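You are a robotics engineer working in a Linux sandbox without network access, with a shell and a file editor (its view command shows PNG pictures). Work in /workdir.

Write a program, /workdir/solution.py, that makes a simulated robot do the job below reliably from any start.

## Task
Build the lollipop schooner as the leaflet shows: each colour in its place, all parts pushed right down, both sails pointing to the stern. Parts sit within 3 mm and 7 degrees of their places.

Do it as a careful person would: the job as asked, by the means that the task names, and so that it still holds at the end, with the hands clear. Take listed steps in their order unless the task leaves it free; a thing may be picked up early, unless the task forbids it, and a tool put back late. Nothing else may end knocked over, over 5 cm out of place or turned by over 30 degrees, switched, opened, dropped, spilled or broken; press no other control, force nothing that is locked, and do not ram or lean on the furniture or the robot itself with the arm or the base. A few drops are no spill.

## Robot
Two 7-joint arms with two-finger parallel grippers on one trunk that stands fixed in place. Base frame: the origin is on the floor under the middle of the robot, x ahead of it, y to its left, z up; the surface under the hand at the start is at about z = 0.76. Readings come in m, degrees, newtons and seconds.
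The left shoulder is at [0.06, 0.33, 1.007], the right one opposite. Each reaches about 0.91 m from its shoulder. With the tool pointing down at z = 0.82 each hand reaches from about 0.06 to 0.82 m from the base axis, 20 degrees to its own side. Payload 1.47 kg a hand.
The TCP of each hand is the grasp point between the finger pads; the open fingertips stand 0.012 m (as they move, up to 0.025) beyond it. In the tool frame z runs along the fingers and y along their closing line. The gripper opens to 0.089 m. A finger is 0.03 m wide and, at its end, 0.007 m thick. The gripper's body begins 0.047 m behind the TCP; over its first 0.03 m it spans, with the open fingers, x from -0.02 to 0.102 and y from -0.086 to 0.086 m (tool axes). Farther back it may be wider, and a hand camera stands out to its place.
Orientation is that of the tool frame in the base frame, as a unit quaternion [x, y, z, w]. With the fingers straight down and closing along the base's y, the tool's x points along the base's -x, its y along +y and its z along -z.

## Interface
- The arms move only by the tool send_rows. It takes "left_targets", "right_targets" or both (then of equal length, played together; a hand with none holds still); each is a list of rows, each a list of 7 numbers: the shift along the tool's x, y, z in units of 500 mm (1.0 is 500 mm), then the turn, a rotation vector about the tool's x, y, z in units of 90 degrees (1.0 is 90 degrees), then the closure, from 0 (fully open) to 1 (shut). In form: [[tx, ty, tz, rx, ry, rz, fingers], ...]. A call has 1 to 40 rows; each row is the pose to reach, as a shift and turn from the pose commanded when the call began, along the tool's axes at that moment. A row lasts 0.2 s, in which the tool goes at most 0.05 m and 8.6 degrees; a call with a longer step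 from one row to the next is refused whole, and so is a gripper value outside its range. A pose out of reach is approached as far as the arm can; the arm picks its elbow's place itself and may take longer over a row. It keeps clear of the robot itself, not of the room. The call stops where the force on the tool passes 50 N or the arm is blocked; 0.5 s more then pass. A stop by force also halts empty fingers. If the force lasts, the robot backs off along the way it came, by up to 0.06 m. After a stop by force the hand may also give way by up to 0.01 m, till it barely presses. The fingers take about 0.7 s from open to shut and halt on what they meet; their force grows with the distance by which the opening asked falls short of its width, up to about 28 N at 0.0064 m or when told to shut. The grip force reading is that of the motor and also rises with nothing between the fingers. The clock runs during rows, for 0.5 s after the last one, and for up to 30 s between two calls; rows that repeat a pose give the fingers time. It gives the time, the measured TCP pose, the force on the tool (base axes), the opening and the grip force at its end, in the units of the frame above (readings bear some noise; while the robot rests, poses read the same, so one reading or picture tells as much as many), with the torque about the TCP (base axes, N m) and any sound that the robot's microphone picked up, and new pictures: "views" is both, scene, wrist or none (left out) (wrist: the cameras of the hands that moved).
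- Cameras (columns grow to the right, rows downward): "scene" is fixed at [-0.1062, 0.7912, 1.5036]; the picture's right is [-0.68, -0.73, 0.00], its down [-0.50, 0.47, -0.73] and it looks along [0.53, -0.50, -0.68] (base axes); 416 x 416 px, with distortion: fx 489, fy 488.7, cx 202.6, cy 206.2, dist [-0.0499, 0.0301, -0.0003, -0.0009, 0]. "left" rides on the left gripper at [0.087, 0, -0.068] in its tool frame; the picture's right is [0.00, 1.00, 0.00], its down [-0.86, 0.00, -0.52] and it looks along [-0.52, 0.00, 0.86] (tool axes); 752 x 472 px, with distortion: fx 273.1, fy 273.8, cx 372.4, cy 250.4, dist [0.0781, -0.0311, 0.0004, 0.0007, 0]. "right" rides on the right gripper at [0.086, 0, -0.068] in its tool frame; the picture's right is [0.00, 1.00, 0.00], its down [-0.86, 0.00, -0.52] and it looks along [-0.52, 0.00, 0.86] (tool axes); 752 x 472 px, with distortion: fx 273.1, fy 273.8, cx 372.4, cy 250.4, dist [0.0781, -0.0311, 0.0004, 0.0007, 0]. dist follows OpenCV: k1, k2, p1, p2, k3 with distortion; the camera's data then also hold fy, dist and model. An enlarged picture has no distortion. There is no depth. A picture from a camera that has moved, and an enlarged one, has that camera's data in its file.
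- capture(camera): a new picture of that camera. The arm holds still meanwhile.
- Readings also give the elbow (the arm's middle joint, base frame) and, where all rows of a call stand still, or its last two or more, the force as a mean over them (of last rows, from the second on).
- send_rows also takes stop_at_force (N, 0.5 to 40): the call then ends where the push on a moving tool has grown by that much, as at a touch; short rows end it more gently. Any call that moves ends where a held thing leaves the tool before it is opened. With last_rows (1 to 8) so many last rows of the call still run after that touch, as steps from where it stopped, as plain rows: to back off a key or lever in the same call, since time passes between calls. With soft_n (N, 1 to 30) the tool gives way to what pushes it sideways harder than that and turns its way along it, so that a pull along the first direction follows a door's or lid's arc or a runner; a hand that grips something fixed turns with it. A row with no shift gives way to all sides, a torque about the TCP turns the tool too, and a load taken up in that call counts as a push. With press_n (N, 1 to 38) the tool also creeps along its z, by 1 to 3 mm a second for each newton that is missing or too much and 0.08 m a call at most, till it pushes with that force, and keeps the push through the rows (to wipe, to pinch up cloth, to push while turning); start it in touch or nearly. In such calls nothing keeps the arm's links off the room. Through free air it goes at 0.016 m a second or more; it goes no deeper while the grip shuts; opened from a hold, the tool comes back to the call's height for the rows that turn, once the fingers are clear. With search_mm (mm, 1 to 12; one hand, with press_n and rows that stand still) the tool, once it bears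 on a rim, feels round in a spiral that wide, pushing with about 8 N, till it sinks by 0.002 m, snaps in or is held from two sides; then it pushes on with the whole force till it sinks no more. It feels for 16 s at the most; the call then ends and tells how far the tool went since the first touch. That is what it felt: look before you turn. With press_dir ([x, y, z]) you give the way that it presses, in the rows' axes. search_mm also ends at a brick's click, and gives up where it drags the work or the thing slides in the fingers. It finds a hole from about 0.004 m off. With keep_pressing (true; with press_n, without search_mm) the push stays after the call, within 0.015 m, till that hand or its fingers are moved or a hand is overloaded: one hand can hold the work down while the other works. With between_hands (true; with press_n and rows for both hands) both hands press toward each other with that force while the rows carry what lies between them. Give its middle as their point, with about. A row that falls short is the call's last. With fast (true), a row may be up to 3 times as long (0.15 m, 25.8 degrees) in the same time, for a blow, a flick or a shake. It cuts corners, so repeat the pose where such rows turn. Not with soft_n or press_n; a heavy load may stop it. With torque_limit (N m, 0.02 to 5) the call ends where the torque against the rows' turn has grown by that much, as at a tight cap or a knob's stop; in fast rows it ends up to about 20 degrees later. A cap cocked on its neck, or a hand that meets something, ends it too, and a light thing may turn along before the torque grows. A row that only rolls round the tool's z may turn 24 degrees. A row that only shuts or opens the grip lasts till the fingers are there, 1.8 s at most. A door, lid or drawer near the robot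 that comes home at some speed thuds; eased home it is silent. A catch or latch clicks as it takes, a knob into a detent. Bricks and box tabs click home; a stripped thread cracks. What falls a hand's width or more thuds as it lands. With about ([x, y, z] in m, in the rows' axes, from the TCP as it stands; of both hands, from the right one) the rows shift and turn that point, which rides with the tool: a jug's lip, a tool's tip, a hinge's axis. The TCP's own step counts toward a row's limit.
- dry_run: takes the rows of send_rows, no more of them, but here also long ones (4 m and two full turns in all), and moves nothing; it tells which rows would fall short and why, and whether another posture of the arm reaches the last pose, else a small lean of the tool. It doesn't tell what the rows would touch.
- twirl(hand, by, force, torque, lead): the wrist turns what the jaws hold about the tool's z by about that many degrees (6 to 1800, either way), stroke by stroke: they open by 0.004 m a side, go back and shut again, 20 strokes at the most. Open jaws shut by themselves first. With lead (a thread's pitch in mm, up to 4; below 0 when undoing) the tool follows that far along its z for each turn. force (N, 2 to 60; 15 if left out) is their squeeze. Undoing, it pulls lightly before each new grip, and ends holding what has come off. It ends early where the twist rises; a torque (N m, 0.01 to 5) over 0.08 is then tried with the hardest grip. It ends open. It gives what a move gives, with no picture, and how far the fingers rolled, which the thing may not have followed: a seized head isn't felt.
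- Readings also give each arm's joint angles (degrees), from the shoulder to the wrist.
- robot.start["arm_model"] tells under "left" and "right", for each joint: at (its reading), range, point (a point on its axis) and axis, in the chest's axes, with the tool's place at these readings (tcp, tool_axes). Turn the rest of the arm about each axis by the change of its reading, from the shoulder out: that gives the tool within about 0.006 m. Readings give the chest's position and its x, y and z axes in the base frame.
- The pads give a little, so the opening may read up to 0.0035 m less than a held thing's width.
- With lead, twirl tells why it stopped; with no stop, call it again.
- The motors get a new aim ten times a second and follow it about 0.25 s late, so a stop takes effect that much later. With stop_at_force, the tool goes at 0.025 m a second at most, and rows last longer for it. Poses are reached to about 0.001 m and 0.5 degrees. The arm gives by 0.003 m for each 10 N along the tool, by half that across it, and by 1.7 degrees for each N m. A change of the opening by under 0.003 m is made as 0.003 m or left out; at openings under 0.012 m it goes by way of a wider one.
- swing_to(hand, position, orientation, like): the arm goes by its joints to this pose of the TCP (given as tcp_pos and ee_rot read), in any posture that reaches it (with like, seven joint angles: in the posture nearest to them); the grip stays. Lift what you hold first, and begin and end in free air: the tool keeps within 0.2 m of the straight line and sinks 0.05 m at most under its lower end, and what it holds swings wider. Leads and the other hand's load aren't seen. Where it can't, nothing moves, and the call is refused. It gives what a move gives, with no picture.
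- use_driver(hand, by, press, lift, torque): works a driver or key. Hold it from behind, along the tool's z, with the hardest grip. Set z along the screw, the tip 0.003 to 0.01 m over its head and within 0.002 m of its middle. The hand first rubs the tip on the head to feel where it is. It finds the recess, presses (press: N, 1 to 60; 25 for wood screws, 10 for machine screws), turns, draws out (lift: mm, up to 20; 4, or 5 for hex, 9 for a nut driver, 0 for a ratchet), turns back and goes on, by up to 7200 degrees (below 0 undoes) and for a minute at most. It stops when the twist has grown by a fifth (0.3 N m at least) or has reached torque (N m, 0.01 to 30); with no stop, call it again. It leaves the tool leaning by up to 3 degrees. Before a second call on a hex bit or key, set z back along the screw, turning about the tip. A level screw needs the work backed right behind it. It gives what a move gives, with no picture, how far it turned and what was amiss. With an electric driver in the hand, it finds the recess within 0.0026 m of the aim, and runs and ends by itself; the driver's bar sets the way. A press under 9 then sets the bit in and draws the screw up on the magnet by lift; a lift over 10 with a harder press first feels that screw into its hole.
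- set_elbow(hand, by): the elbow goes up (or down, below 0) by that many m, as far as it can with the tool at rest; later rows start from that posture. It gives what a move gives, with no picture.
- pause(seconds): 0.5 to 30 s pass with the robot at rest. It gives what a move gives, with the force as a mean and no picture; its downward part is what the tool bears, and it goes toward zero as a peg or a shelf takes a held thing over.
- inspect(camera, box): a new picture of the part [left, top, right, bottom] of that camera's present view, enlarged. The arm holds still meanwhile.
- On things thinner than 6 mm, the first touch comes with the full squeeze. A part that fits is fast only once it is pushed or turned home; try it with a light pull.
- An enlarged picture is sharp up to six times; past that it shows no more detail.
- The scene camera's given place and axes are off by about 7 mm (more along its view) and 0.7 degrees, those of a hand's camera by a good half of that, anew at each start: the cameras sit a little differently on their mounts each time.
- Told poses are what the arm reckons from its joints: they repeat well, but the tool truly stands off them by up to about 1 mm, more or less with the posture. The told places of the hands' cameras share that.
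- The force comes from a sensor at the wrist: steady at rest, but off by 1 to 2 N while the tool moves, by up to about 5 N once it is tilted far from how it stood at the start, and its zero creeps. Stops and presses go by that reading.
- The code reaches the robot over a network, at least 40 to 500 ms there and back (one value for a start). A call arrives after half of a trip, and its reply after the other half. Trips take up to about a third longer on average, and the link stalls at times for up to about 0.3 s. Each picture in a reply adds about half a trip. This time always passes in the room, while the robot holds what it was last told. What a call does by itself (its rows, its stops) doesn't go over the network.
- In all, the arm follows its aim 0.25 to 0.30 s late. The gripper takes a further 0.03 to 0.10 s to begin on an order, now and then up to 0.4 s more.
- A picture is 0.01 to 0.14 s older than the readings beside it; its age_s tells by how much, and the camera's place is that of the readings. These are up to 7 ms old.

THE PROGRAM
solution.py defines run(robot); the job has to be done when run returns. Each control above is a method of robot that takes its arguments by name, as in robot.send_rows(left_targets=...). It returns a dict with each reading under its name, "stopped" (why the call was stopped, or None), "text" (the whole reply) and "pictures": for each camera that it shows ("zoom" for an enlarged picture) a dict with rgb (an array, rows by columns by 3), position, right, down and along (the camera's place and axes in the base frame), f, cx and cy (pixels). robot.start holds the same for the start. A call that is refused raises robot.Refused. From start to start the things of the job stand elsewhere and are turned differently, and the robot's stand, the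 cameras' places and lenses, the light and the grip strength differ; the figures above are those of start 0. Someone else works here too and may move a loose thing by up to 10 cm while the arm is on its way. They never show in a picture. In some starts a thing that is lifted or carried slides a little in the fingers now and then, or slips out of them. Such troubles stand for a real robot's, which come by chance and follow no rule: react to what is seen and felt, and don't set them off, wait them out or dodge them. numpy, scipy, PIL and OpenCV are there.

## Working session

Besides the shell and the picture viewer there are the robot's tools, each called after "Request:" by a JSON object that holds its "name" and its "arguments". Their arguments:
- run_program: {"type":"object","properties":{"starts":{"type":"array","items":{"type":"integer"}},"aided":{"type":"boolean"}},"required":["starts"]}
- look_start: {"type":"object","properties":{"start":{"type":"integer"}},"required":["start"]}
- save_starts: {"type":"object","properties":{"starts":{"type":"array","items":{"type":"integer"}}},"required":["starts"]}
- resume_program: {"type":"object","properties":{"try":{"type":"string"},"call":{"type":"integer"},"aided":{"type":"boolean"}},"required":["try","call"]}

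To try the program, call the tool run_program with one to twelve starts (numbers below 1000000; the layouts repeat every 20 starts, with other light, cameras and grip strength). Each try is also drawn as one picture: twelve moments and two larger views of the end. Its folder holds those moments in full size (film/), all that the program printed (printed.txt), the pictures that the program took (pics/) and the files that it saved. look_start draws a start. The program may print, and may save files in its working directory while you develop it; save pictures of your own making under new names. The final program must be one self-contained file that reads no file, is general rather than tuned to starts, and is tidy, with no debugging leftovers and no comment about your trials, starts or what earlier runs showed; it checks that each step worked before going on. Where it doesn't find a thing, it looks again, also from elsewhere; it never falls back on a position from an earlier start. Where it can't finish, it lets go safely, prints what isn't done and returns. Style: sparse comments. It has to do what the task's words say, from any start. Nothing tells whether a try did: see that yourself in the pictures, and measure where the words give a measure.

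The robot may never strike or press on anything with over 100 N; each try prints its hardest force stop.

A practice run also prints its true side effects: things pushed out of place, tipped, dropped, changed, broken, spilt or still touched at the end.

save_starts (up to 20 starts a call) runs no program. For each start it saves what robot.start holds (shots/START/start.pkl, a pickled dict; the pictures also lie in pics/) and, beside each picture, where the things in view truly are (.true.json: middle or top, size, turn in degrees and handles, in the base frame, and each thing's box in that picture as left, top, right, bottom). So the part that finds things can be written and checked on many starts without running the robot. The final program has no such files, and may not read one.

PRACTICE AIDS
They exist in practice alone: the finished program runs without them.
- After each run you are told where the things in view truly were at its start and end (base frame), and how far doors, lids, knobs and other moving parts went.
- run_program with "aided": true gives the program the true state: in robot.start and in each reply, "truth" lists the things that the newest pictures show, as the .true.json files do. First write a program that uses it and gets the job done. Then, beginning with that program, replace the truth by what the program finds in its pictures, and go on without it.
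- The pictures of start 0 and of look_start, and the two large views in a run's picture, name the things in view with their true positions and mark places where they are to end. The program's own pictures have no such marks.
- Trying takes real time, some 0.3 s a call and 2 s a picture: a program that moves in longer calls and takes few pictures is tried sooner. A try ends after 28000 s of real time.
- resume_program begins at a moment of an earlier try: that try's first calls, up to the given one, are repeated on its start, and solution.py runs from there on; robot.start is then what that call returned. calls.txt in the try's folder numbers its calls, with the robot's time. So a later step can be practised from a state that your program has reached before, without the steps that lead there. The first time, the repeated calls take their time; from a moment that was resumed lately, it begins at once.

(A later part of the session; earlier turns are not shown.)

```bash
cd /workdir && cat src/j_job.py | head -360
```

```text
# ---------------------------------------------------------------- the job

# Where a part goes in the hull's frame, over what stretch it is guided, and how far it may drop at the end (mm).
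Place = collections.namedtuple('Place', 'name kind at travel slack mast', defaults=(0, None))
MAIN_MAST, FOREMAST = Place('main mast', 'mast', (0, 0, 0), 23), Place('foremast', 'mast', (102, 0, 0), 23)
STEPS = [
    [Place('rudder', 'rudder', (-110, 0, 0), 19, 4), Place('cabin', 'cabin', (-57.5, 0, 0), 9, 2)],
    [Place('lifebuoy', 'lifebuoy', (-57.5, 0, 32), 9, 3)],
    [MAIN_MAST, FOREMAST],
    [Place('aft port lollipop', 'red lollipop', (22, 33, 41), 24),
     Place('fore port lollipop', 'teal lollipop', (70, 33, 41), 24),
     Place('aft starboard lollipop', 'teal lollipop', (22, -33, 41), 24),
     Place('fore starboard lollipop', 'red lollipop', (70, -33, 41), 24)],
    [Place('mainsail', 'white sail', (0, 0, 45.5), 120, 0, MAIN_MAST),
     Place('foresail', 'red sail', (102, 0, 45.5), 120, 0, FOREMAST)],
    [Place('main pennant', 'blue pennant', (0, 0, 150), 15, 0, MAIN_MAST),
     Place('fore pennant', 'yellow pennant', (102, 0, 150), 15, 0, FOREMAST)]]
PLACES = [place for step in STEPS for place in step]
NARROW, LIFT, MARGINS = 0.014, 0.055, (2 * MM, 1.1 * MM)
LEVEL = spread([3, 3, 0.7], [0.1, 0.1, 1.5])


def hover_height(place):
    return (max(place.travel, 28 if place.kind == 'rudder' else 0) + 18) * MM


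def whereabouts(thing, margin=0.012):
    return round_about(apply(thing.T, thing.shape.corners[::7]), margin)


def plain(thing):
    """Whether the last fit found the thing's edges; those of the white sail vanish before white paper."""
    return thing.support > (0.38 if thing.kind == 'white sail' else 0.5) and thing.lines > 15


class Astray(Trouble):
    pass


class Scene:
    """Keeps track of where the things are."""

    def __init__(self, robot):
        self.room = Room()
        self.arms = left, right = [Arm(robot, side, self.room) for side in ('left', 'right')]
        left.other, right.other = right, left
        self.hull, self.boards, self.mounted, self.missing = None, [], {}, []
        self.tries = collections.Counter()

    def loose(self):
        taken = [self.hull, *self.boards, *self.mounted.values(), *(arm.load for arm in self.arms)]
        return [t for t in self.room.things if t not in taken]

    def lose(self, part):
        self.room.things.remove(part)
        self.mounted = {place: t for place, t in self.mounted.items() if t is not part}
        self.missing.append(part)
        for arm in self.arms:
            if arm.load is part:
                arm.hold(None)

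    def refit(self, priors, views, ranges, **options):
        """Fits the things; one that is not found stays as it was, and what is mounted moves with the hull."""
        before = {thing: thing.T for thing in [self.hull, *priors]}
        for fixture, height in zip([self.hull] + self.boards, (DECK, BOARD, BOARD)):
            if fixture in priors:
                fixture.T = pose([*fixture.T[:2, 3], self.room.table + height * MM]) @ turn(Z, heading(fixture.T[:, 0]))
        fit(priors, views, self.room.things, ranges, **options)
        for thing in priors:
            if not plain(thing):
                thing.T = before[thing]
        for thing in self.mounted.values():
            if thing not in priors:
                thing.T = self.hull.T @ inv(before[self.hull]) @ thing.T

    def overview(self, aside=0):
        for arm, y in zip(self.arms, (0.42, -0.08)):
            T = frame([0.39 + aside / 2, y + aside, self.room.table + 0.4], -Z, Y)
            q = arm.posture(T, self.room.things, near=arm.q)[0]
            if q is not None:
                arm.travel(q)
        return [arm.picture() for arm in self.arms]

    def outline_of(self, kind, views, height, taken):
        T, score = match_outline(views, kind, self.room.table + height * MM, self.room.front, taken)
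        if score < 0.35:
            raise Trouble(f'the {kind} is not to be seen')
        return T

    def views_of(self, centre, radius, bearing=0):
        """Pictures of a place from all sides."""
        points = centre + radius * np.array(box((-0.7, 0, 0.7), (-0.7, 0, 0.7), (0,)))
        arms = sorted((arm for arm in self.arms if not arm.load), key=lambda arm: norm(arm.chain.shoulder - centre))
        distances, views = np.array([1, 1.17, 1.4]) * (0.13 + radius), []
        hiders = [t for t in self.room.things if t.kind in SHAPES]
        for arm in arms:
            if not arm.other.load:
                arm.make_room([frame(centre + [0, dy, 0.2], -Z, Y) for dy in (-0.12, 0.12)])
            arm.open(NARROW)
            for way in (level(bearing + a, rise) for a, rise in ((72, 52), (0, 66), (288, 52), (180, 55))):
                if arm.look_at(points, distances, lambda w: (angle(w, way) / 20) ** 2, hiders):
                    views.append(arm.picture(round_about(centre, radius) if radius < 0.1 else None))
            if len(views) > 2:
                break
        return views

    def survey(self, aside):
        room = self.room
        room.things = []
        for arm in self.arms:
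            arm.open(NARROW)
            arm.line(shifted(arm.T, Z * (room.table + 0.38 - arm.T[2, 3])), step=0.045)
        views = self.overview(aside)
        room.front, self.boards = front_edge(views, room.table), []
        for _ in range(2):
            T = self.outline_of('lollipop board', views, BOARD, self.boards)
            self.boards.append(Thing('lollipop board', T @ turn(Z, 180 * (T[0, 0] < 0))))
        right, left = sorted(self.boards, key=lambda t: t.T[1, 3])
        self.boards = [Thing('lollipop board', right.T), Thing('rigging board', left.T)]
        room.front = max(room.front, min(apply(t.T, t.shape.corners)[:, 0].min() for t in self.boards) - 0.04)
        self.hull = Thing('hull', self.outline_of('hull', views, DECK, self.boards))
        room.things = fixtures = [self.hull] + self.boards
        fit({t: spread([8, 8, 0.2], [0.05, 0.05, 2]) for t in fixtures}, views, [], (16, 10, 6, 4))
        for arm in self.arms:
            balance_colours(arm, views, fixtures)
        map_clutter(room, views)
        room.things = fixtures + [Thing('unknown', t.T, Shape([Piece(box((-130, 130), (-145, 145), (0, top)), ANY)], 30))
                                  for t, top in zip(self.boards, (100, 195))]
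        close = [self.views_of(t.T[:3, 3] + 0.03 * Z, 0.165) for t in self.boards]
        views += close[0] + close[1]
        deck = apply(self.hull.T, MM * np.array(box((-124, 25, 174), (-50, 50), (1,))))
        for arm, bearing in zip(self.arms, (120, 240)):
            if arm.look_at(deck, (0.27, 0.33, 0.4), lambda w: (angle(w, level(bearing, 55)) / 25) ** 2, fixtures):
                views.append(arm.picture(deck))
        room.things = list(fixtures)
        fit({t: spread([5, 5, 0.2], [0.05, 0.05, 1]) for t in fixtures}, views, [], (14, 9, 5, 3, 2, 1.5),
            {arm: spread(5, 0.4) for arm in self.arms})
        for arm in self.arms:
            balance_colours(arm, views, fixtures)
        map_clutter(room, views)
        self.missing = [Thing(p.kind, self.boards[p.kind.split()[-1] in ('mast', 'sail', 'pennant')].T) for p in PLACES]
        for board, pictures in zip(self.boards, close):
            self.search(pictures, board.T[:3, 3], 0.25, [t for t in self.missing if t.T is board.T])
        map_clutter(room, views)

    def search(self, views, centre, radius, wanted):
        found = Search(self.room, views, centre, radius, self.room.things).find([t.kind for t in wanted], wanted)
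        for thing in found:
            alike = [t for t in self.missing if t.kind == thing.kind]
            self.missing.remove(min(alike, key=lambda t: norm(t.middle - thing.middle)))
            self.room.things.append(thing)
        if found:
            fit({t: spread(2, 6) for t in found}, views, self.room.things, (3, 2, 1.5))
        for pennant in (t for t in found if 'pennant' in t.kind):
            if turn_over(pennant, views + self.end_views(pennant), self.room.things):
                fit({pennant: spread(2, 6)}, views, self.room.things, (3, 2, 1.5))

    def end_views(self, pennant):
        """Pictures of the ends of a pennant that lies on its side."""
        views, hiders = [], [t for t in self.room.things if t is not pennant]
        for z, outward in PENNANT_ENDS if abs(pennant.T[2, 2]) < 0.6 else []:
            points, axis = apply(pennant.T, MM * np.array(rod(5.5, z, z, sides=6))), outward * pennant.T[:3, 2]
            for arm in sorted(self.arms, key=lambda arm: norm(arm.chain.shoulder - pennant.middle)):
                if not arm.load and arm.look_at(points, (0.16, 0.22, 0.3), lambda way: 16 * (1 - way @ axis) ** 2, hiders):
                    views.append(arm.picture(whereabouts(pennant, 0.03)))
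                    break
        return views

    def look_over(self, centre, radius, bearing=0):
        """Brings the knowledge of a place up to date and looks there for what is missing."""
        views = self.views_of(centre, radius, bearing)
        if len(views) < 2:
            return
        for fixture in [self.hull] + self.boards:
            if fixture.distance(centre[None], 0.3)[0] < radius:
                self.refit({fixture: LEVEL}, views, (8, 4, 2), steady=True)
                if fixture.support < 0.4 and fixture.lines > 100:
                    return self.find_again(fixture)
        for thing in self.loose():
            if norm((thing.middle - centre)[:2]) < radius + 0.03:
                fit({thing: spread(1.5, 4)}, views, self.room.things, (3, 2, 1.5), steady=True)
                if thing.support < 0.55 and thing.lines > 40:
                    self.lose(thing)
        self.search(views, centre, radius + 0.03, list(self.missing))

    def find_again(self, fixture):
        """Finds the hull or a board after it has been moved."""
        views, before = self.overview(RNG.uniform(-0.05, 0.05)), fixture.T
        others = [t for t in [self.hull] + self.boards if t is not fixture]
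        T = self.outline_of(fixture.kind, views, (before[2, 3] - self.room.table) / MM, others)
        fixture.T = min(T, T @ turn(Z, 180 * (fixture is not self.hull)), key=lambda T: gap(T, before)[1])
        fit({fixture: spread([8, 8, 0.2], [0.05, 0.05, 2])}, views, others, (16, 10, 6, 4, 2))
        riders = self.mounted.values() if fixture is self.hull else [
            t for t in self.loose() if fixture.shape.distance(apply(inv(before), t.middle[None]) * [1, 1, 0], 1)[0] == 0]
        for thing in riders:
            thing.T = fixture.T @ inv(before) @ thing.T

    def locate(self, part):
        """Looks for a missing part where it was last known to be, and then all along the table."""
        last = np.r_[max(part.middle[0], self.room.front + 0.06), part.middle[1], self.room.table + 0.025]
        sweep = [np.array([self.room.front + 0.17, y, last[2]]) for y in np.arange(-0.45, 0.8, 0.24)]
        places = [(last, 0.125, 0), (last, 0.17, 40)] + [(p, 0.18, 20) for p in sorted(sweep, key=lambda p: norm(p - last))]
        for place in places:
            if part in self.missing:
                self.look_over(*place)
        if part in self.missing:
            raise Trouble(f'the {part.kind} is nowhere to be seen')

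    def goal(self, place):
        """Where the part belongs, going by the mast as it stands if it sits on one."""
        if place.mast in self.mounted:
            mast = self.mounted[place.mast].T
            return frame(apply(mast, place.at[2] * MM * Z), mast[:3, 2], self.hull.T[:3, 1])
        return self.hull.T @ pose(np.array(place.at) * MM)

    def error(self, place, part):
        """How far the part is above and beside its place, and by how many degrees it is turned and leans."""
        goal = self.goal(place)
        like, foot = nearest_like(part.kind, goal, part.T), -41 * MM * Z * ('lollipop' in part.kind)
        offset, D = (apply(part.T, foot) - apply(goal, foot)) @ goal[:3, :3], inv(like) @ part.T
        return offset[2], norm(offset[:2]), abs(np.degrees(rotvec(D[:3, :3])[2])), angle(D[:3, 2], Z)

    def sits(self, place, part, leeway=1.0):
        return np.less(self.error(place, part), leeway * np.array([2.6 * MM, 3 * MM, 3.5, 7])).all()

    def guided(self, place, part):
        """Whether the part is on its pin or in its hole, however far."""
        high, aside, _, lean = self.error(place, part)
        return high < (place.travel - 2) * MM and aside < 6 * MM and lean < 12

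    def covered(self, place):
        return any(p.at[:2] == place.at[:2] and p.at[2] > place.at[2] for p in self.mounted)

    def base_priors(self, place):
        mast = self.mounted.get(place.mast)
        if mast:
            return {mast: spread([1.2, 1.2, 0.7], 2, lever=mast.T[:3, 3] - 0.012 * Z - mast.middle)}
        return {self.hull: LEVEL}

    def watch(self, arm, points, subjects, later=(), unlike=None):
        """Pictures of the points from two sides: by the other arm and, if they show there, by the arm as it stands."""
        def penalty(way):
            slant = 8 * (way[2] - 0.52) ** 2
            return slant + (4 * (way @ first) ** 2 if unlike is None else 2 * (way @ first) ** 2 + 5 * (way @ unlike) ** 4)

        hiders, window = [t for t in self.room.things if t not in subjects], round_about(points, 0.022)
        eye = arm.camera().eye
        first = unit(eye - points.mean(0))
        blind = not arm.camera().sees(points, hiders).any() or any(t.distance(eye[None], 1)[0] < 0.04 for t in hiders)
        views = [] if blind else [arm.picture(window)]
        arm.other.open(NARROW)
        for _ in range(1 + blind):
            if arm.other.look_at(points, (0.17, 0.22, 0.3), penalty, hiders, arm.bodies([arm.T, *later])):
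                views.append(arm.other.picture(window))
                first, unlike = 0 * Z, unit(views[-1].eye - points.mean(0))
        return views or [arm.picture(window)]


class Builder(Scene):
    def grip_prior(self, arm, slip=1):
        return spread([2.5 * slip, 0.7, 2.5 * slip], [2.5, 5 * slip, 2.5], arm.T, apply(arm.T, 0.014 * Z) - arm.load.middle)

    def see_load(self, arm, views, priors=None):
        """Finds the held part in the views, also if it has slid in the fingers."""
        part = arm.load
        self.refit({part: self.grip_prior(arm), **(priors or {})}, views, (7, 4, 2.5, 1.5))
        if part.support < 0.6:
            held, pivot = arm.T @ arm.grip, apply(arm.T, 0.014 * Z)
            slides = RNG.normal(size=(3000, 6)) * [0.009, 0.001, 0.009, 0.06, 0.45, 0.06] * RNG.random((3000, 1)) ** 0.5
            poses = np.array([about(pivot, pose(R=arm.T[:3, :3]) @ twist(s) @ pose(R=arm.T[:3, :3].T)) @ held for s in slides])
            others = [t for t in self.room.things if t is not part]
            slid = Search(self.room, views, pivot, part.shape.radius + 0.04, others, aloft=True).best(part.kind, poses)
            if slid.support > part.support + 0.05:
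                part.T = slid.T
                self.refit({part: self.grip_prior(arm), **(priors or {})}, views, (3, 2, 1.5))
        return plain(part)

    def place_site(self, place, part, arms, pinches, margin=2 * MM):
        return Site(arms, part, self.goal(place), pinches, hover_height(place), place.slack * MM, margin)

    def pick_site(self, part, margin):
        guides = [p for p in PLACES if p.kind == part.kind and self.guided(p, part)]
        return Site(self.arms, part, part.T, pinches_of(part.kind), max([LIFT, *map(hover_height, guides)]), None, margin)

    def plan(self, part, place, margin):
        """A cost, a site and a choice for taking the part so that the same hand can mount it, or else pass it on."""
        pinches = pinches_of(part.kind)
        source, target = self.pick_site(part, margin), self.place_site(place, part, self.arms, pinches, max(margin, 1.5 * MM))
        direct = next((c for c in choose(pinches, [source, target])[:40] if reachable(c, [source, target])), None)
        options = [(direct.cost, source, direct)] if direct else []
        if not direct or direct.cost > 5.5:
            for giver in varied(choose(pinches, [source], 300))[:16]:
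                if len(options) < 5 and reachable(giver, [source]):
                    for taker, _ in handovers(target, giver.arm, part, inv(part.T) @ giver.poses[0], giver.width):
                        options.append((giver.cost + taker.cost + 3, source, giver))
                        break
        return min(options, key=lambda o: o[0], default=None)

    def close_on(self, arm, part, T, width):
        """Goes in along the fingers and grips."""
        before = arm.width
        stopped = arm.line(backed(T, STANDOFF - 0.01), T, step=0.005, stop_at_force=4)
        if stopped and gap(arm.T, T)[0] < 3 * MM:
            arm.line(backed(arm.T, 1.5 * MM))
        if not stopped or gap(arm.T, T)[0] < 5 * MM:
            if arm.shut(width):
                arm.hold(part)
                arm.pinch = width
                return True
            arm.open(max(before, arm.width + 4 * MM))
        arm.line(backed(T, STANDOFF), step=0.01)
        return False

    def look_again(self, arm, part):
        """Checks from close by that the part still lies as it did; gives the small correction."""
        before, views = part.T, [arm.picture(whereabouts(part, 0.02))]
        fit({part: spread([1.2, 1.2, 0.6], 2.5)}, views, self.room.things, (4, 2.5, 1.5))
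        if part.lines > 15 and (not plain(part) or norm(part.middle - apply(before, part.shape.middle)) > 4 * MM):
            self.lose(part)
            raise Trouble(f'the {part.kind} is not where it was')
        if turn_over(part, views, self.room.things):
            raise Trouble(f'the {part.kind} is the other way up')
        return part.T @ inv(before)

    def grip(self, part, site, choice):
        arm, T = choice.arm, choice.poses[0]
        arm.dismiss_other()
        arm.open(choice.width + site.gape)
        arm.travel(site.approach(arm, T, arm.q)[0])
        arm.make_room([T, shifted(T, site.lift * Z)])
        seen = self.look_again(arm, part) @ T
        seen[2, 3] = np.clip(seen[2, 3], T[2, 3] - 0.5 * MM, T[2, 3] + 0.3 * MM)
        if not self.close_on(arm, part, seen, choice.width):
            self.room.mishaps.append(T)
            self.lose(part)
            raise Trouble(f'no hold on the {part.kind}')
        return arm

    def pick(self, part, site, choice):
        arm = self.grip(part, site, choice)
        if arm.line(shifted(arm.T, site.lift * Z), step=0.005, stop_at_force=12) or not arm.grasps(choice.width):
            self.room.mishaps.append(choice.poses[0])
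            self.let_go(arm)
            self.lose(part)
            raise Trouble(f'the {part.kind} did not come along')
        return arm

    def pass_on(self, giver, place):
        """Hands the part to the other arm, in a pinch that serves to mount it."""
        part, taker = giver.load, giver.other
        for margin in np.repeat(MARGINS, (2, 3)):
            target = self.place_site(place, part, [taker], pinches_of(part.kind), margin)
            choice, postures = next(handovers(target, giver, part, inv(giver.grip), giver.pinch), (None, None))
            if not choice:
                continue
            taker.open(choice.width + GAPE)
            giver.travel(postures[0])
            if not taker.reach(postures[1]):
```

```bash
cd /workdir && cat src/j_job.py | tail -n +361
```

```text
                continue
            before = part.T
            if not self.see_load(giver, [arm.picture(whereabouts(part)) for arm in (taker, giver)]):
                raise Trouble(f'the {part.kind} is not to be seen in the hand')
            T = nearest_like(part.kind, part.T, before) @ choice.poses[1]
            giver.hold(part)
            if np.greater(gap(backed(T, STANDOFF), taker.T), (0.035, 20)).any():
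                continue
            room = handover_room(T[None], choice.width, giver.T, giver.pinch)[0]
            if room > 1.5 * MM and self.close_on(taker, part, T, choice.width):
                self.let_go(giver)
                return taker
        raise Trouble(f'the {part.kind} cannot be passed to the other hand')

    def insert(self, arm, place, site):
        """Lines the part up with its place by sight and lowers it by feel. Gives False if it has to be held otherwise."""
        part, unlike, blind, shifts, misses = arm.load, None, 0, 0, []
        while len(misses) < (10 if arm.pinch == BALL else 3):
            goal, priors = nearest_like(part.kind, self.goal(place), part.T), self.base_priors(place)
            T, mouth = goal @ inv(arm.grip), apply(self.goal(place), mouth_of(place))
            later = [T, backed(T, STANDOFF)]
            arm.make_room(later)
            views = self.watch(arm, np.vstack([mouth, apply(part.T, key_points(part.kind))]), [part, *priors], later, unlike)
            unlike = None
            if self.see_load(arm, views, priors):
                arm.hold(part)
            if not all(map(plain, [part, *priors])):
                unlike, blind = unit(views[-1].eye - mouth), blind + 1
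                if blind > 1 and plain(part):
                    raise Astray(f'the place of the {place.name} is not to be seen')
                if blind > 2 or not arm.grasps(arm.pinch):
                    raise Trouble(f'the {part.kind} is not to be seen in the hand')
                continue
            T, up = nearest_like(part.kind, self.goal(place), part.T) @ inv(arm.grip), self.goal(place)[:3, 2]
            relief = Relief(self.room, site.things, T[:3, 3], 0.08)
            short = max(0, 1.2 * MM - relief.height_over(apply(T, fingertips(arm.pinch))).min())
            room = clearance(arm.hand().shape, shifted(T, up * short)[None], site.things)[0]
            if short > (place.slack + 3) * MM or room < 0.3 * MM or gap(arm.T, T)[1] > 20:
                self.room.mishaps.append(T)
                arm.line(shifted(arm.T, 0.015 * Z))
                return False
            near = shifted(T, up * (place.travel + 5) * MM)
            if shifts < 3 and np.greater(gap(arm.T, near), (4 * MM, 2.5)).any():
                level_with = shifted(near, up * max(0, (arm.T - near)[:3, 3] @ up))
                arm.line(level_with, near, step=0.006, stop_at_force=4)
                unlike = unit(views[-1].eye - mouth) if arm.pinch == BALL and not shifts else None
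                shifts += 1
                continue
            unlike, tip = unit(views[-1].eye - mouth), apply(arm.grip, mouth_of(place) - place.travel * MM * Z)
            aside = next_aim([apply(miss, tip) - apply(T, tip) for miss in misses], unlike)
            for _ in range(2 if arm.pinch == BALL else 1):
                if self.lower(arm, place, shifted(T, aside + up * short), short, [shifted(near, aside)]):
                    return True
                late = place.travel * MM - (arm.T - T)[:3, 3] @ up
                arm.line(shifted(arm.T, up * ((near - arm.T)[:3, 3] @ up)), step=0.004)
                shifts, misses = 1, misses + [shifted(T, aside)]
                # A touch that comes late shows that the part is nearer to the camera than it seemed.
                hint = -np.clip(late / unlike[2], -3 * MM, 3 * MM) * unlike * [1, 1, 0]
                if norm(hint - aside) < MM or abs(late) > 5 * MM:
                    break
                aside = hint
        self.room.mishaps.append(misses[0])
        raise Trouble(f'the {place.name} does not go on')

    def lower(self, arm, place, T, short=0, via=()):
        """Pushes the part down its guide till the tool is at T, `short` of home; says whether it got there."""
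        def left():
            return (arm.T - T)[:3, 3] @ up

        def at_mouth():
            return left() + short > (place.travel - 4) * MM

        def push_home(force):
            if left() > 1 * MM:
                arm.line(shifted(arm.T, -up * (left() + 2 * MM)), step=0.003, stop_at_force=force, soft_n=2.5)

        firm, up = arm.pinch != BALL, self.goal(place)[:3, 2]
        arm.line(*via, shifted(T, -2 * MM * up), step=0.004, stop_at_force=4 if firm else 3)
        if firm and left() + short < (place.travel + 3) * MM:
            push_home(9)
            if at_mouth():
                arm.rows([arm.T] * 3, press_n=8, search_mm=4, press_dir=(-up @ arm.T[:3, :3]).tolist())
                push_home(9)
        elif left() + short < (place.travel - 3) * MM:
            push_home(5)
        return left() < 2.5 * MM and arm.grasps(arm.pinch)

    def let_go(self, arm, gape=GAPE):
        arm.hold(None)
        arm.open(max(arm.pinch, arm.width) + gape)
        arm.line(backed(arm.T, STANDOFF), step=0.01)

    def verify(self, arm, place):
        """Measures how the part sits; unless it is home, it counts as loose again."""
        part, unlike = self.mounted[place], None
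        for _ in range(2):
            part.T = nearest_like(part.kind, self.goal(place), part.T)
            priors = self.base_priors(place)
            views = self.watch(arm, apply(part.T, key_points(part.kind, True)), [part, *priors], unlike=unlike)
            self.refit({part: spread([1.5, 1.5, 4], [3, 3, 8]), **priors}, views, (6, 3.5, 2, 1.5))
            if plain(part) and self.sits(place, part):
                return
            unlike = unit(views[-1].eye - part.middle)
        del self.mounted[place]
        if not plain(part):
            self.lose(part)
        raise Trouble(f'the {place.name} does not sit right')

    def mount(self, part, place, source, choice):
        arm = self.pick(part, source, choice)
        for _ in range(5):
            site = self.place_site(place, part, [arm], pinch_of(arm), 1 * MM)
            q = site.handy(arm)
            if q is None:
                arm = self.pass_on(arm, place)
                continue
            arm.travel(q)
            try:
                done = self.insert(arm, place, site)
            except Astray:
                self.find_again(self.hull)
                continue
            if done:
                self.mounted[place] = part
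                self.let_go(arm, site.widest(arm))
                return self.verify(arm, place)
        raise Trouble(f'no way to hold the {part.kind} for its place')

    def adjust(self, part, place):
        """Turns and pushes home a part that is on its guide already; says whether there was a way to take it."""
        site = Site(self.arms, part, part.T, pinches_of(part.kind), 0, None, 1.5 * MM)
        way_home = nearest_like(part.kind, self.goal(place), part.T) @ inv(part.T)
        for choice in choose(site.pinches, [site], 100):
            T = way_home @ choice.poses[0]
            if clearance(hand_shape(choice.width + site.gape), T[None], site.things)[0] > MM and reachable(choice, [site]):
                arm = self.grip(part, site, choice)
                self.lower(arm, place, nearest_like(part.kind, self.goal(place), part.T) @ inv(arm.grip))
                self.mounted[place] = part
                self.let_go(arm, site.gape)
                self.verify(arm, place)
                return True
        return False

    def set_down(self, arm):
        """Lays the load on a free spot, as flat as the grip allows and handy for its place, or else on whatever is below."""
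        arm.dismiss_other()
        part, depth = arm.load, arm.T[2, 3] - self.room.table
        place = next(p for p in PLACES if p.kind == part.kind and p not in self.mounted)
        rests, fingers = np.array(Model(part.kind).rests), arm.grip[2, :3]
        spots = (T for lean in (0, 0.4, 1, 3) for T in resting_places(self.room, part, unit(rests + lean * fingers))[:25])
        options = ((T, Site([arm], part, T, pinch_of(arm), LIFT, 0.012).handy(arm)) for T in spots)
        for k, (T, q) in enumerate(o for o in options if o[1] is not None):
            part.T = T
            handy = k > 5 or self.plan(part, place, MARGINS[0])
            arm.carry()
            if handy and arm.reach(q):
                depth = LIFT + 4 * MM
                break
        arm.line(shifted(arm.T, -depth * Z), step=0.005, stop_at_force=3)
        self.let_go(arm)
        self.lose(part)

    def push(self, part):
        """Pushes or rolls the part into the open with the shut fingers; says whether there was a way."""
        for arm, q, T, stroke, rolls in ways_to_push(self.arms, part):
            arm.dismiss_other()
            arm.open(0)
            arm.travel(q)
            arm.make_room([T, shifted(T, stroke)])
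            T = shifted(T, (self.look_again(arm, part) @ T - T)[:3, 3] * [1, 1, 0])
            touched = arm.line(shifted(T, 0.045 * Z), shifted(T, 4 * MM * Z), step=0.004, stop_at_force=2.5)
            touched = touched or arm.line(shifted(T, -5 * MM * rolls * Z), step=0.0015, stop_at_force=2.5)
            if rolls and touched:
                arm.line(arm.T, arm.T, shifted(arm.T, stroke), step=0.003, press_n=4, press_dir=(-arm.T[2, :3]).tolist())
            elif not rolls:
                start = shifted(arm.T, 1.5 * MM * Z * bool(touched))
                arm.line(start, shifted(start, stroke), step=0.003, stop_at_force=4)
                arm.line(shifted(arm.T, -2 * MM * unit(stroke)))
            arm.line(shifted(arm.T, 0.05 * Z), step=0.01)
            self.lose(part)
            return True
        return False

    def free(self, part):
        """Moves a part that cannot be taken as it lies, or a neighbour that hems it in."""
        neighbours = [t for t in self.loose() if t is not part and clearance(part.shape, part.T[None], [t], 0.03)[0] < 0.025]
        for thing in sorted([part] + neighbours, key=lambda t: self.tries[t.kind]):
            self.tries[thing.kind] += 1
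            for margin in MARGINS:
                site = self.pick_site(thing, margin)
                for choice in choose(site.pinches, [site])[:30]:
                    if reachable(choice, [site]):
                        return self.set_down(self.pick(thing, site, choice))
            if self.push(thing):
                return None
        raise Trouble(f'the {part.kind} cannot be taken')

    def do_next(self, places):
        for part in [t for t in self.missing if t.kind in [p.kind for p in places]]:
            self.locate(part)
        pairs = [(part, place) for place in places for part in self.loose() if part.kind == place.kind]
        for part, place in pairs:
            if self.guided(place, part):
                self.tries[place] += 1
                if not self.sits(place, part) and self.tries[place] < 3 and self.adjust(part, place):
                    return None
                if self.sits(place, part, 1.5) or self.covered(place):
                    self.mounted[place] = part
                    return None
        for margin in MARGINS:
            for place in places:
                plans = [(plan, part) for part, p in pairs if p is place and (plan := self.plan(part, place, margin))]
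                if plans:
                    (_, source, choice), part = min(plans, key=lambda o: o[0][0])
                    self.tries[place] = 0
                    return self.mount(part, place, source, choice)
        return self.free(pairs[RNG.integers(len(pairs))][0])

    def check_all(self):
        """Looks the boat over; what does not sit right counts as loose again."""
        views = self.views_of(apply(self.hull.T, [0, 0, 0.06]), 0.14)
        self.refit({self.hull: LEVEL}, views, (8, 4, 2))
        if not plain(self.hull):
            self.find_again(self.hull)
            raise Trouble('the boat is not where it was')
        doubtful = []
        for place, part in self.mounted.items():
            fit({part: spread(2, [3, 3, 8])}, views, self.room.things, (4, 2.5, 1.5), steady=True)
            hidden = self.covered(place) and not place.mast
            if not (hidden or self.tries[place] > 2 or (plain(part) and self.sits(place, part))):
                doubtful.append(place)
        for place in doubtful:
            self.verify(self.look_closer(self.mounted[place]), place)

    def look_closer(self, part):
        points, hiders = apply(part.T, key_points(part.kind, True)), [t for t in self.room.things if t is not part]
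        for arm in sorted(self.arms, key=lambda arm: norm(arm.chain.shoulder - part.middle)):
            if arm.look_at(points, (0.17, 0.22, 0.3), lambda way: 5 * (way[2] - 0.55) ** 2, hiders):
                break
        return arm

    def recover(self):
        """Frees the hands after something went wrong."""
        for arm in self.arms:
            arm.line(shifted(arm.T, 0.02 * Z), step=0.005, stop_at_force=8)
            if arm.load and not arm.grasps(arm.pinch):
                self.lose(arm.load)
        for arm in self.arms:
            if arm.load:
                self.set_down(arm)

    def work(self):
        """Does the next thing that is due; says whether all is done."""
        if any(arm.load for arm in self.arms):
            self.recover()
        for step in STEPS:
            if places := [place for place in step if place not in self.mounted]:
                self.do_next(places)
                return False
        self.check_all()
        return True

    def attempt(self, action, *arguments):
        try:
            return action(*arguments)
        except Exception as trouble:
            print(f'Trouble: {trouble}.')
            self.tries['trouble'] += 1
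            return False

    def build(self):
        if any(self.attempt(self.survey, aside) is None for aside in (0, 0.07, -0.07)):
            for _ in range(70):
                if self.tries['trouble'] > 30 or self.attempt(self.work):
                    break
        if any(arm.load for arm in self.arms):
            self.attempt(self.recover)
        for arm in self.arms:
            self.attempt(arm.park)
        undone = [place.name for place in PLACES if place not in self.mounted or not self.sits(place, self.mounted[place], 1.5)]
        print('Not done: ' + ', '.join(undone) + '.' if undone else 'The schooner is built.')


def key_points(kind, mounted=False):
    """Points of a part that a picture has to show."""
    points = {'rudder': [(0, 0, 0), (0, 0, 14), (-30, 0, -30), (10, 0, 8)],
              'cabin': box((-24, 24), (-18, 18), (4,)) + [(0, 0, 33)],
              'lifebuoy': box((-14, 14), (-14, 14), (2,)),
              'mast': [(0, 0, z) for z in ((3, 45, 100, 160) if mounted else (-20, 0, 25, 50))],
              'lollipop': [(0, 0, z) for z in ((-38, -22, 0, 10) if mounted else (-64, -52, 0))],
              'sail': [(0, 0, 0), (0, 0, 25), (0, 0, 50), (-55, 0, 10)],
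              'pennant': [(0, 0, -8), (0, 0, 2), (0, 0, 19), (-36, 0, 11)]}
    return np.array(points[kind.split()[-1]]) * MM


def mouth_of(place):
    """Where, in the seated part's frame, it first meets its guide."""
    return np.array([0, 0, {'lollipop': -39, 'mast': 2, 'rudder': 2}.get(place.kind.split()[-1], place.travel + 2)]) * MM


def next_aim(misses, sight):
    """A small offset that keeps off the spots that missed; pictures tell least along their line of sight."""
    offsets = np.array([r * MM * level(a) for r in np.arange(0, 3.1, 0.25) for a in range(0, 360, 15)])
    costs = (offsets ** 2).sum(1) / MM ** 2 - 0.6 * (offsets @ level(heading(sight)) / MM) ** 2
    for miss in misses:
        costs += 8 * np.exp(-(norm((offsets - miss)[:, :2], axis=1) / (1.1 * MM)) ** 3)
    return offsets[costs.argmin()]


def run(robot):
    Builder(robot).build()
```

```bash
cd /workdir && cat src/g_find.py src/dry.py src/zdev.py
```

```text
# ---------------------------------------------------------------- finding the hull, the boards and the clutter

def plan_points(z):
    xy = CORNER + CELL * (np.indices(GRID).transpose(1, 2, 0) + 0.5)
    return np.dstack([xy, np.full(GRID, z)])


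def plan_colours(view, z, things=()):
    """How likely each colour is over the plan at height z; all zero where the view doesn't show it."""
    points = plan_points(z)
    seen = view.sees(points.reshape(-1, 3), things, 2).reshape(GRID)
    seen = cv2.erode(seen.astype(np.uint8), np.ones((3, 3)))
    return COLOURS[view.cells(sample(view.rgb, view.project(points)[0]))] * seen[..., None]


def front_edge(views, table):
    cloth = np.max([plan_colours(v, table)[..., [CLOTH, BLUE]].sum(2) for v in views], 0) > 0.5
    cloth = cv2.morphologyEx(cloth.astype(np.uint8), cv2.MORPH_OPEN, np.ones((3, 3)))
    return CORNER[0] + CELL * np.median(cloth.argmax(0)[cloth.any(0)])


def match_outline(views, kind, z, front, taken):
    """The level pose at which the thing's wooden top best stands out from the cloth, and how well (0 to 1)."""
    colours = np.array([plan_colours(v, z) for v in views])
    colours = colours.sum(0) / np.maximum(colours.sum((0, 3)), 0.5)[..., None]
    wood, cloth = colours[..., [WOOD, BROWN]].sum(2), colours[..., [CLOTH, BLUE, NAVY]].sum(2)
    points = plan_points(z)
    wood[points[..., 0] < front - 0.015] = 0
    for thing in taken:
        wood[thing.distance(plan_points(thing.T[2, 3]), 0.01) < 0.004] = 0
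    image = np.pad(wood - cloth, 50).astype(np.float32)
    corners, best = SHAPES[kind].pieces[0].corners, (-np.inf,)
    for degrees in range(0, 360 if kind == 'hull' else 180, 3):
        polygon = cv2.convexHull((apply(turn(Z, degrees), corners)[:, 1::-1] * 16 / CELL + 800).astype(np.int32))
        top = cv2.fillConvexPoly(np.zeros((101, 101), np.float32), polygon, 1, shift=4)
        rim, around = top - cv2.erode(top, np.ones((11, 11))), cv2.dilate(top, np.ones((9, 9))) - top
        template = 0.25 * top / top.sum() + 0.35 * rim / rim.sum() - 0.4 * around / around.sum()
        _, score, _, (j, i) = cv2.minMaxLoc(cv2.matchTemplate(image, template, cv2.TM_CCORR))
        best = max(best, (score, i, j, degrees))
    score, i, j, degrees = best
    return pose(points[i, j]) @ turn(Z, degrees), score


def balance_colours(arm, views, things):
    """Sets the gains that give the wood its usual colour in this arm's pictures."""
    ratios = []
    for view in (v for v in views if v.arm is arm):
        uv = np.mgrid[3:view.size[0]:6, 3:view.size[1]:6].reshape(2, -1).T
        rgb = sample(view.rgb, uv[view.cast(view.rays(uv), things)[1] == WOOD]) + 1
        ratios += list((rgb / rgb[:, 1:2])[rgb.max(1) < 235])
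    if len(ratios) > 100:
        arm.balance = (np.array([1.33, 1, 0.59]) / np.median(ratios, 0)).astype(np.float32)


def map_clutter(room, views):
    """Clutter is whatever covers the cloth, apart from the things of the job and specks."""
    def disc(radius):
        return cv2.getStructuringElement(cv2.MORPH_ELLIPSE, (2 * radius + 1,) * 2)

    def inside(mask):
        return CELL * (cv2.distanceTransform(mask, cv2.DIST_L2, 5) - cv2.distanceTransform(1 - mask, cv2.DIST_L2, 5))

    points = plan_points(room.table)
    free = np.max([plan_colours(v, room.table, room.things)[..., [CLOTH, BLUE]].sum(2) for v in views], 0) > 0.7
    near = np.min([thing.distance(points + 0.004 * Z, 0.05) for thing in room.things], 0)
    free |= (near < 0.014) | (points[..., 0] < room.front + 0.02)
    free = cv2.morphologyEx(free.astype(np.uint8), cv2.MORPH_OPEN, disc(2))
    labels = cv2.connectedComponents(free, connectivity=4)[1]
    clutter = cv2.morphologyEx((labels != labels[0, 0]).astype(np.uint8), cv2.MORPH_OPEN, disc(5))
    behind = CELL * np.cumsum(clutter * (points[..., 0] > room.front + 0.27), 0)
    room.inside, room.walls = inside(clutter), np.dstack([inside(clutter * (behind > d)) for d in SETBACKS])
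# whole job with true poses and no pictures: routes, arm-to-arm gaps
exec(open('/workdir/src/st.py').read())
EV=[]; import os
def fit(priors,*a,**k):
    for t in priors:
        t.support,t.lines=0.8,200
        who=sys._getframe(2).f_code.co_name
        if os.environ.get('NOISE') and t is next(iter(priors)) and who in('verify','see_load') and getattr(t,'noised',0)!=who:
            t.noised=who; k=t.kind.split()[-1]; lean=np.radians({'lollipop':2.2,'mast':1.2,'pennant':2}.get(k,0.7))
            foot=apply(t.T,-41*MM*Z*(k=='lollipop'))
            t.T=shifted(about(foot,twist(np.r_[0,0,0,RNG.normal(0,[lean,lean,0.012])]))@t.T,np.clip(RNG.normal(0,0.7,3),-1.4,1.4)*MM)
class V0: pass
def turn_over(*a): return False
def picture(s,points=None):
    v=V0(); v.eye=s.camera().eye; return v
Arm.picture=picture
def shut(s,w): s.open(w); return True
Arm.shut=shut; Arm.grasps=lambda s,w:True
def locate(s,p): s.missing.remove(p); s.room.things.append(p)
Builder.locate=locate
_sw=Mock.swing_to
def swing_to(s,hand,position,orientation,like):
    a=s.B.arms[hand=='right']; body=[Thing(t.kind,t.T,t.shape) for t in a.other.body()]; Q=np.linspace(a.q,np.radians(like),12)[1:]
    g=min(clearance(a.hand().shape,a.chain.forward(Q)[0],body,0.04).min(),min((t.distance(a.links(*a.chain.forward(Q)[1:])[:,2:],0.2)-LINK_RADII[2:]).min() for t in body))
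    if g<0.028: EV.append(f'gap{g*1e3:.0f}@{sys._getframe(3).f_code.co_name[:4]}')
    return _sw(s,hand,position,orientation,like)
Mock.swing_to=swing_to
_watch=Scene.watch
def watch(s,arm,*a,**k):
    v=_watch(s,arm,*a,**k)
    if len(v)<2: EV.append('1v:'+a[1][0].kind[:3]+a[1][0].kind.split()[-1][0]+('' if arm.load else '*'))
    return v
Scene.watch=watch
def note(n):
    f=getattr(Builder,n)
    def g(s,*a,**k): EV.append(n.upper()); return f(s,*a,**k)
    setattr(Builder,n,g)
for n_ in ('pass_on','set_down','adjust'): note(n_)
def drag(s,p):
    for arm,q,w,T,shift in ways_to_push(s.arms,p):
        EV.append(('CAGE' if w else 'PUSH')+':'+p.kind[:3]+p.kind.split()[-1][0]+str(round(norm(shift)*1e3))); arm.open(w); arm.travel(q); p.T=shifted(p.T,shift); return True
    return False
Builder.push=drag
if __name__=='__main__':
  for n in map(int,sys.argv[1:]):
    B=scene(n); r=B.arms[0].robot; r.B=B; EV.clear(); t0=time.time()
    for a in B.arms: a.open(NARROW); a.line(shifted(a.T,Z*(0.76+0.38-a.T[2,3])),step=0.045)
    for k in range(22):
        if sum(e[0]=='[' for e in EV)>2: break
        try:
            if B.work(): break
        except Trouble as e:
            EV.append(f'[{e}]'); pickle.dump((n,[(t.kind,t.T) for t in B.room.things],[(a.q,a.T,a.width,a.grip,a.pinch,a.load and B.room.things.index(a.load)) for a in B.arms]),open(f'/tmp/dry{n}_{k}.pkl','wb'))
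    print(n,len(B.mounted),'calls',r.n,'sim',round(r.t),'cpu',round(time.time()-t0),' '.join(EV),flush=True)


import pickle, time, traceback, sys, os
np.set_printoptions(precision=1,suppress=True,linewidth=200)
LOGF=open('log.txt','w',buffering=1); DEV=dict(n=0,t=0,depth=0,truth=[],fit=0,t0=time.time(),B=None,cpu=0)
os.makedirs('ov',exist_ok=True)
def log(*a): print(f"{DEV['n']:4d} {DEV['t']:5.0f} "+'  '*DEV['depth']+' '.join(map(str,a)),file=LOGF)
NAMES={'boat hull':'hull','red rudder':'rudder','white cabin':'cabin','small lifebuoy':'lifebuoy'}
class Spy:
    def __init__(s,r): s.r=r; s.start=r.start; s.Refused=r.Refused
    def __getattr__(s,k):
        def f(**kw):
            DEV['n']+=1
            try: r=getattr(s.r,k)(**kw)
            except s.r.Refused as e: log('REFUSED',k,str(e)[:200]); raise
            DEV['t']=r.get('time',DEV['t'])
            if r.get('truth') and r.get('pictures'): DEV['truth']=r['truth']
            if r.get('stopped') or 'press_n' in kw: log('STOP',k,str(r.get('stopped'))[:150],{a:b for a,b in kw.items() if 'targets' not in a and a not in('like','position','orientation')})
            for l in r.get('text','').split('\n'):
                if any(w in l.lower() for w in ('click','thud','sound','heard','crack')): log('SOUND',l[:150])
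            return r
        return f
def terr(t):
    c=[u for u in DEV['truth'] if NAMES.get(u['name'],u['name'])==t.kind]
    if not c: return ''
    u=min(c,key=lambda u:norm(t.middle-u['centre']))
    return f"err{(t.middle-u['centre'])*1e3} tilt {angle(t.T[:3,2],Z):.0f}/{u['tilt']}"
def overlay(view,things,scene):
    im=np.clip(view.rgb,0,255).astype('uint8')
    for t in things:
        P,n,c,_=outline(t,view,scene,2000)
        if len(P):
            for u in np.round(view.project(apply(t.T,P))[0]).astype(int): im[u[1]-1:u[1]+1,u[0]-1:u[0]+1]=(0,255,0)
    return im
_fit=fit
def fit(priors,views,scene,*a,**k):
    before={t:t.T for t in priors}; _fit(priors,views,scene,*a,**k)
    who=sys._getframe(1).f_code.co_name
    if who=='refit': who=sys._getframe(2).f_code.co_name
    if who=='best': return
    DEV['fit']+=1
    for t in priors:
        d=t.middle-apply(before[t],t.shape.middle)
        log(f"fit{DEV['fit']} {who} {t.kind} sup {t.support:.2f}/{t.lines} moved{d*1e3} {gap(before[t],t.T)[1]:.1f}deg {terr(t)}")
    if who!='look_over':
        sc=list(priors)+[t for t in scene if t not in priors]
        ims=[cv2.resize(overlay(v,list(priors),sc),(752,472)) for v in views[:12]]
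        ims+=[0*ims[0]]*(len(ims)%2*(len(ims)>1))
        cv2.imwrite(f"ov/{DEV['fit']:03d}_{who}.jpg",np.vstack([np.hstack(ims[i:i+2]) for i in range(0,len(ims),2)])[...,::-1])
def brief(a):
    if isinstance(a,Thing): return a.kind
    if isinstance(a,Arm): return a.side
    if isinstance(a,Place): return a.name
    if isinstance(a,Choice): return f"{a.arm.side} cost {a.cost:.1f} w{a.width*1e3:.0f} tilts {[round(angle(T[:3,2],-Z)) for T in a.poses]} at{a.tool[:3,3]*1e3}"
    if isinstance(a,(bool,np.bool_,str)) or a is None: return str(a)
    if isinstance(a,(float,int)): return f'{a:.3g}'
    if isinstance(a,tuple): return ' '.join(map(brief,a))
    if isinstance(a,np.ndarray) and a.shape==(3,): return str(a*1e3)
    return ''
def dump():
    B=DEV['B']; th=[t for t in B.room.things if t.kind in SHAPES]
    pickle.dump(dict(things=[(t.kind,t.T) for t in th],inside=B.room.inside,walls=B.room.walls.astype('f2'),mishaps=B.room.mishaps,front=B.room.front,mounted={p.name:th.index(t) for p,t in B.mounted.items()},
        missing=[(t.kind,t.T) for t in B.missing],arms=[dict(q=a.q,T=a.T,width=a.width,closure=a.closure,pinch=a.pinch,grip=a.grip,mount=a.mount,balance=a.balance,load=th.index(a.load) if a.load else None) for a in B.arms]),open(f"state{DEV['n']}.pkl",'wb'))
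def restore(B,f):
    S=pickle.load(open(f,'rb')); B.room.things=th=[Thing(*t) for t in S['things']]; B.room.inside,B.room.front=S['inside'],S['front']; B.room.walls=S.get('walls',B.room.walls)
    B.hull=th[0]; B.boards=th[1:3]; B.mounted={p:th[S['mounted'][p.name]] for p in PLACES if p.name in S['mounted']}; B.missing=[Thing(*t) for t in S['missing']]
    for a,d in zip(B.arms,S['arms']): a.__dict__.update(d); a.load=None if d['load'] is None else th[d['load']]
def trace(cls,name):
    f=getattr(cls,name,None)
    if f is None: return
    def g(s,*a,**k):
        if cls is not Arm: DEV['B']=s
        log('>',name,brief(s) if cls is Arm else '',brief(a)); DEV['depth']+=1; c=time.process_time()
        try: r=f(s,*a,**k)
        except Trouble as e:
            if not hasattr(e,'logged'): log('TROUBLE',e); e.logged=1; dump()
            raise
        finally: DEV['depth']-=1
        x=''
        if name=='close_on': x=f"width {a[0].width*1e3:.1f}"
        if name=='lower': x=f"left {(a[0].T-a[2])[:3,3]*1e3} F{a[0].force} w{a[0].width*1e3:.1f}"
        if name=='verify': dump()
        if name=='verify' and a[-1] in s.mounted: e=s.error(a[-1],s.mounted[a[-1]]); x=f"high {e[0]*1e3:.1f} aside {e[1]*1e3:.1f} twist {e[2]:.1f} lean {e[3]:.1f}"
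        if x or r is not None or time.process_time()-c>8: log('<',name,brief(r),x,f'cpu {time.process_time()-c:.0f}')
        return r
    setattr(cls,name,g)
for n_ in 'survey look_over find_again locate plan pick close_on pass_on insert lower let_go mount verify see_load recover set_down push free adjust check_all'.split(): trace(Builder,n_)
trace(Arm,'park')
_to=turn_over
def turn_over(t,*a):
    r=_to(t,*a)
    if r: log('FLIP',t.kind)
    return r
_shut=Arm.shut
def shut(s,w):
    r=_shut(s,w)
    if not r: log('SHUT',s.width,s.squeeze)
    return r
Arm.shut=shut
_bo=Arm.back_out
def back_out(s):
    r=_bo(s); log('BACKOUT' if r else 'noroute',s.side); return r
Arm.back_out=back_out
class Cap(BaseException): pass
_attempt=Builder.attempt
def attempt(s,*a):
    if s.tries['trouble']>=DEV.get('cap',5) or time.time()-DEV['t0']>2600: log('CAP'); dump(); raise Cap()
    def guarded(*b):
        try: return a[0](*b)
        except Trouble: raise
        except Exception: log('CRASH',traceback.format_exc()); dump(); raise
    return _attempt(s,guarded,*a[1:])
Builder.attempt=attempt
def run(robot):
    try:
        if 'left' not in robot.start.get('pictures',{}) or 'right' not in robot.start['pictures']:
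            robot.start['pictures']={c:robot.capture(camera=c)['pictures'][c] for c in ('left','right')}
        B=Builder(Spy(robot))
        if os.path.exists('/workdir/hook.py'): exec(open('/workdir/hook.py').read(),dict(globals(),B=B,robot=robot))
        else: B.build()
    except Cap: print('CAP')
    except BaseException: log(traceback.format_exc()); print(traceback.format_exc()[-600:])
    log('END real',round(time.time()-DEV['t0']),'cpu',round(time.process_time()))
    print('calls',DEV['n'],'time',round(DEV['t']),'real',round(time.time()-DEV['t0']),'cpu',round(time.process_time()))
```

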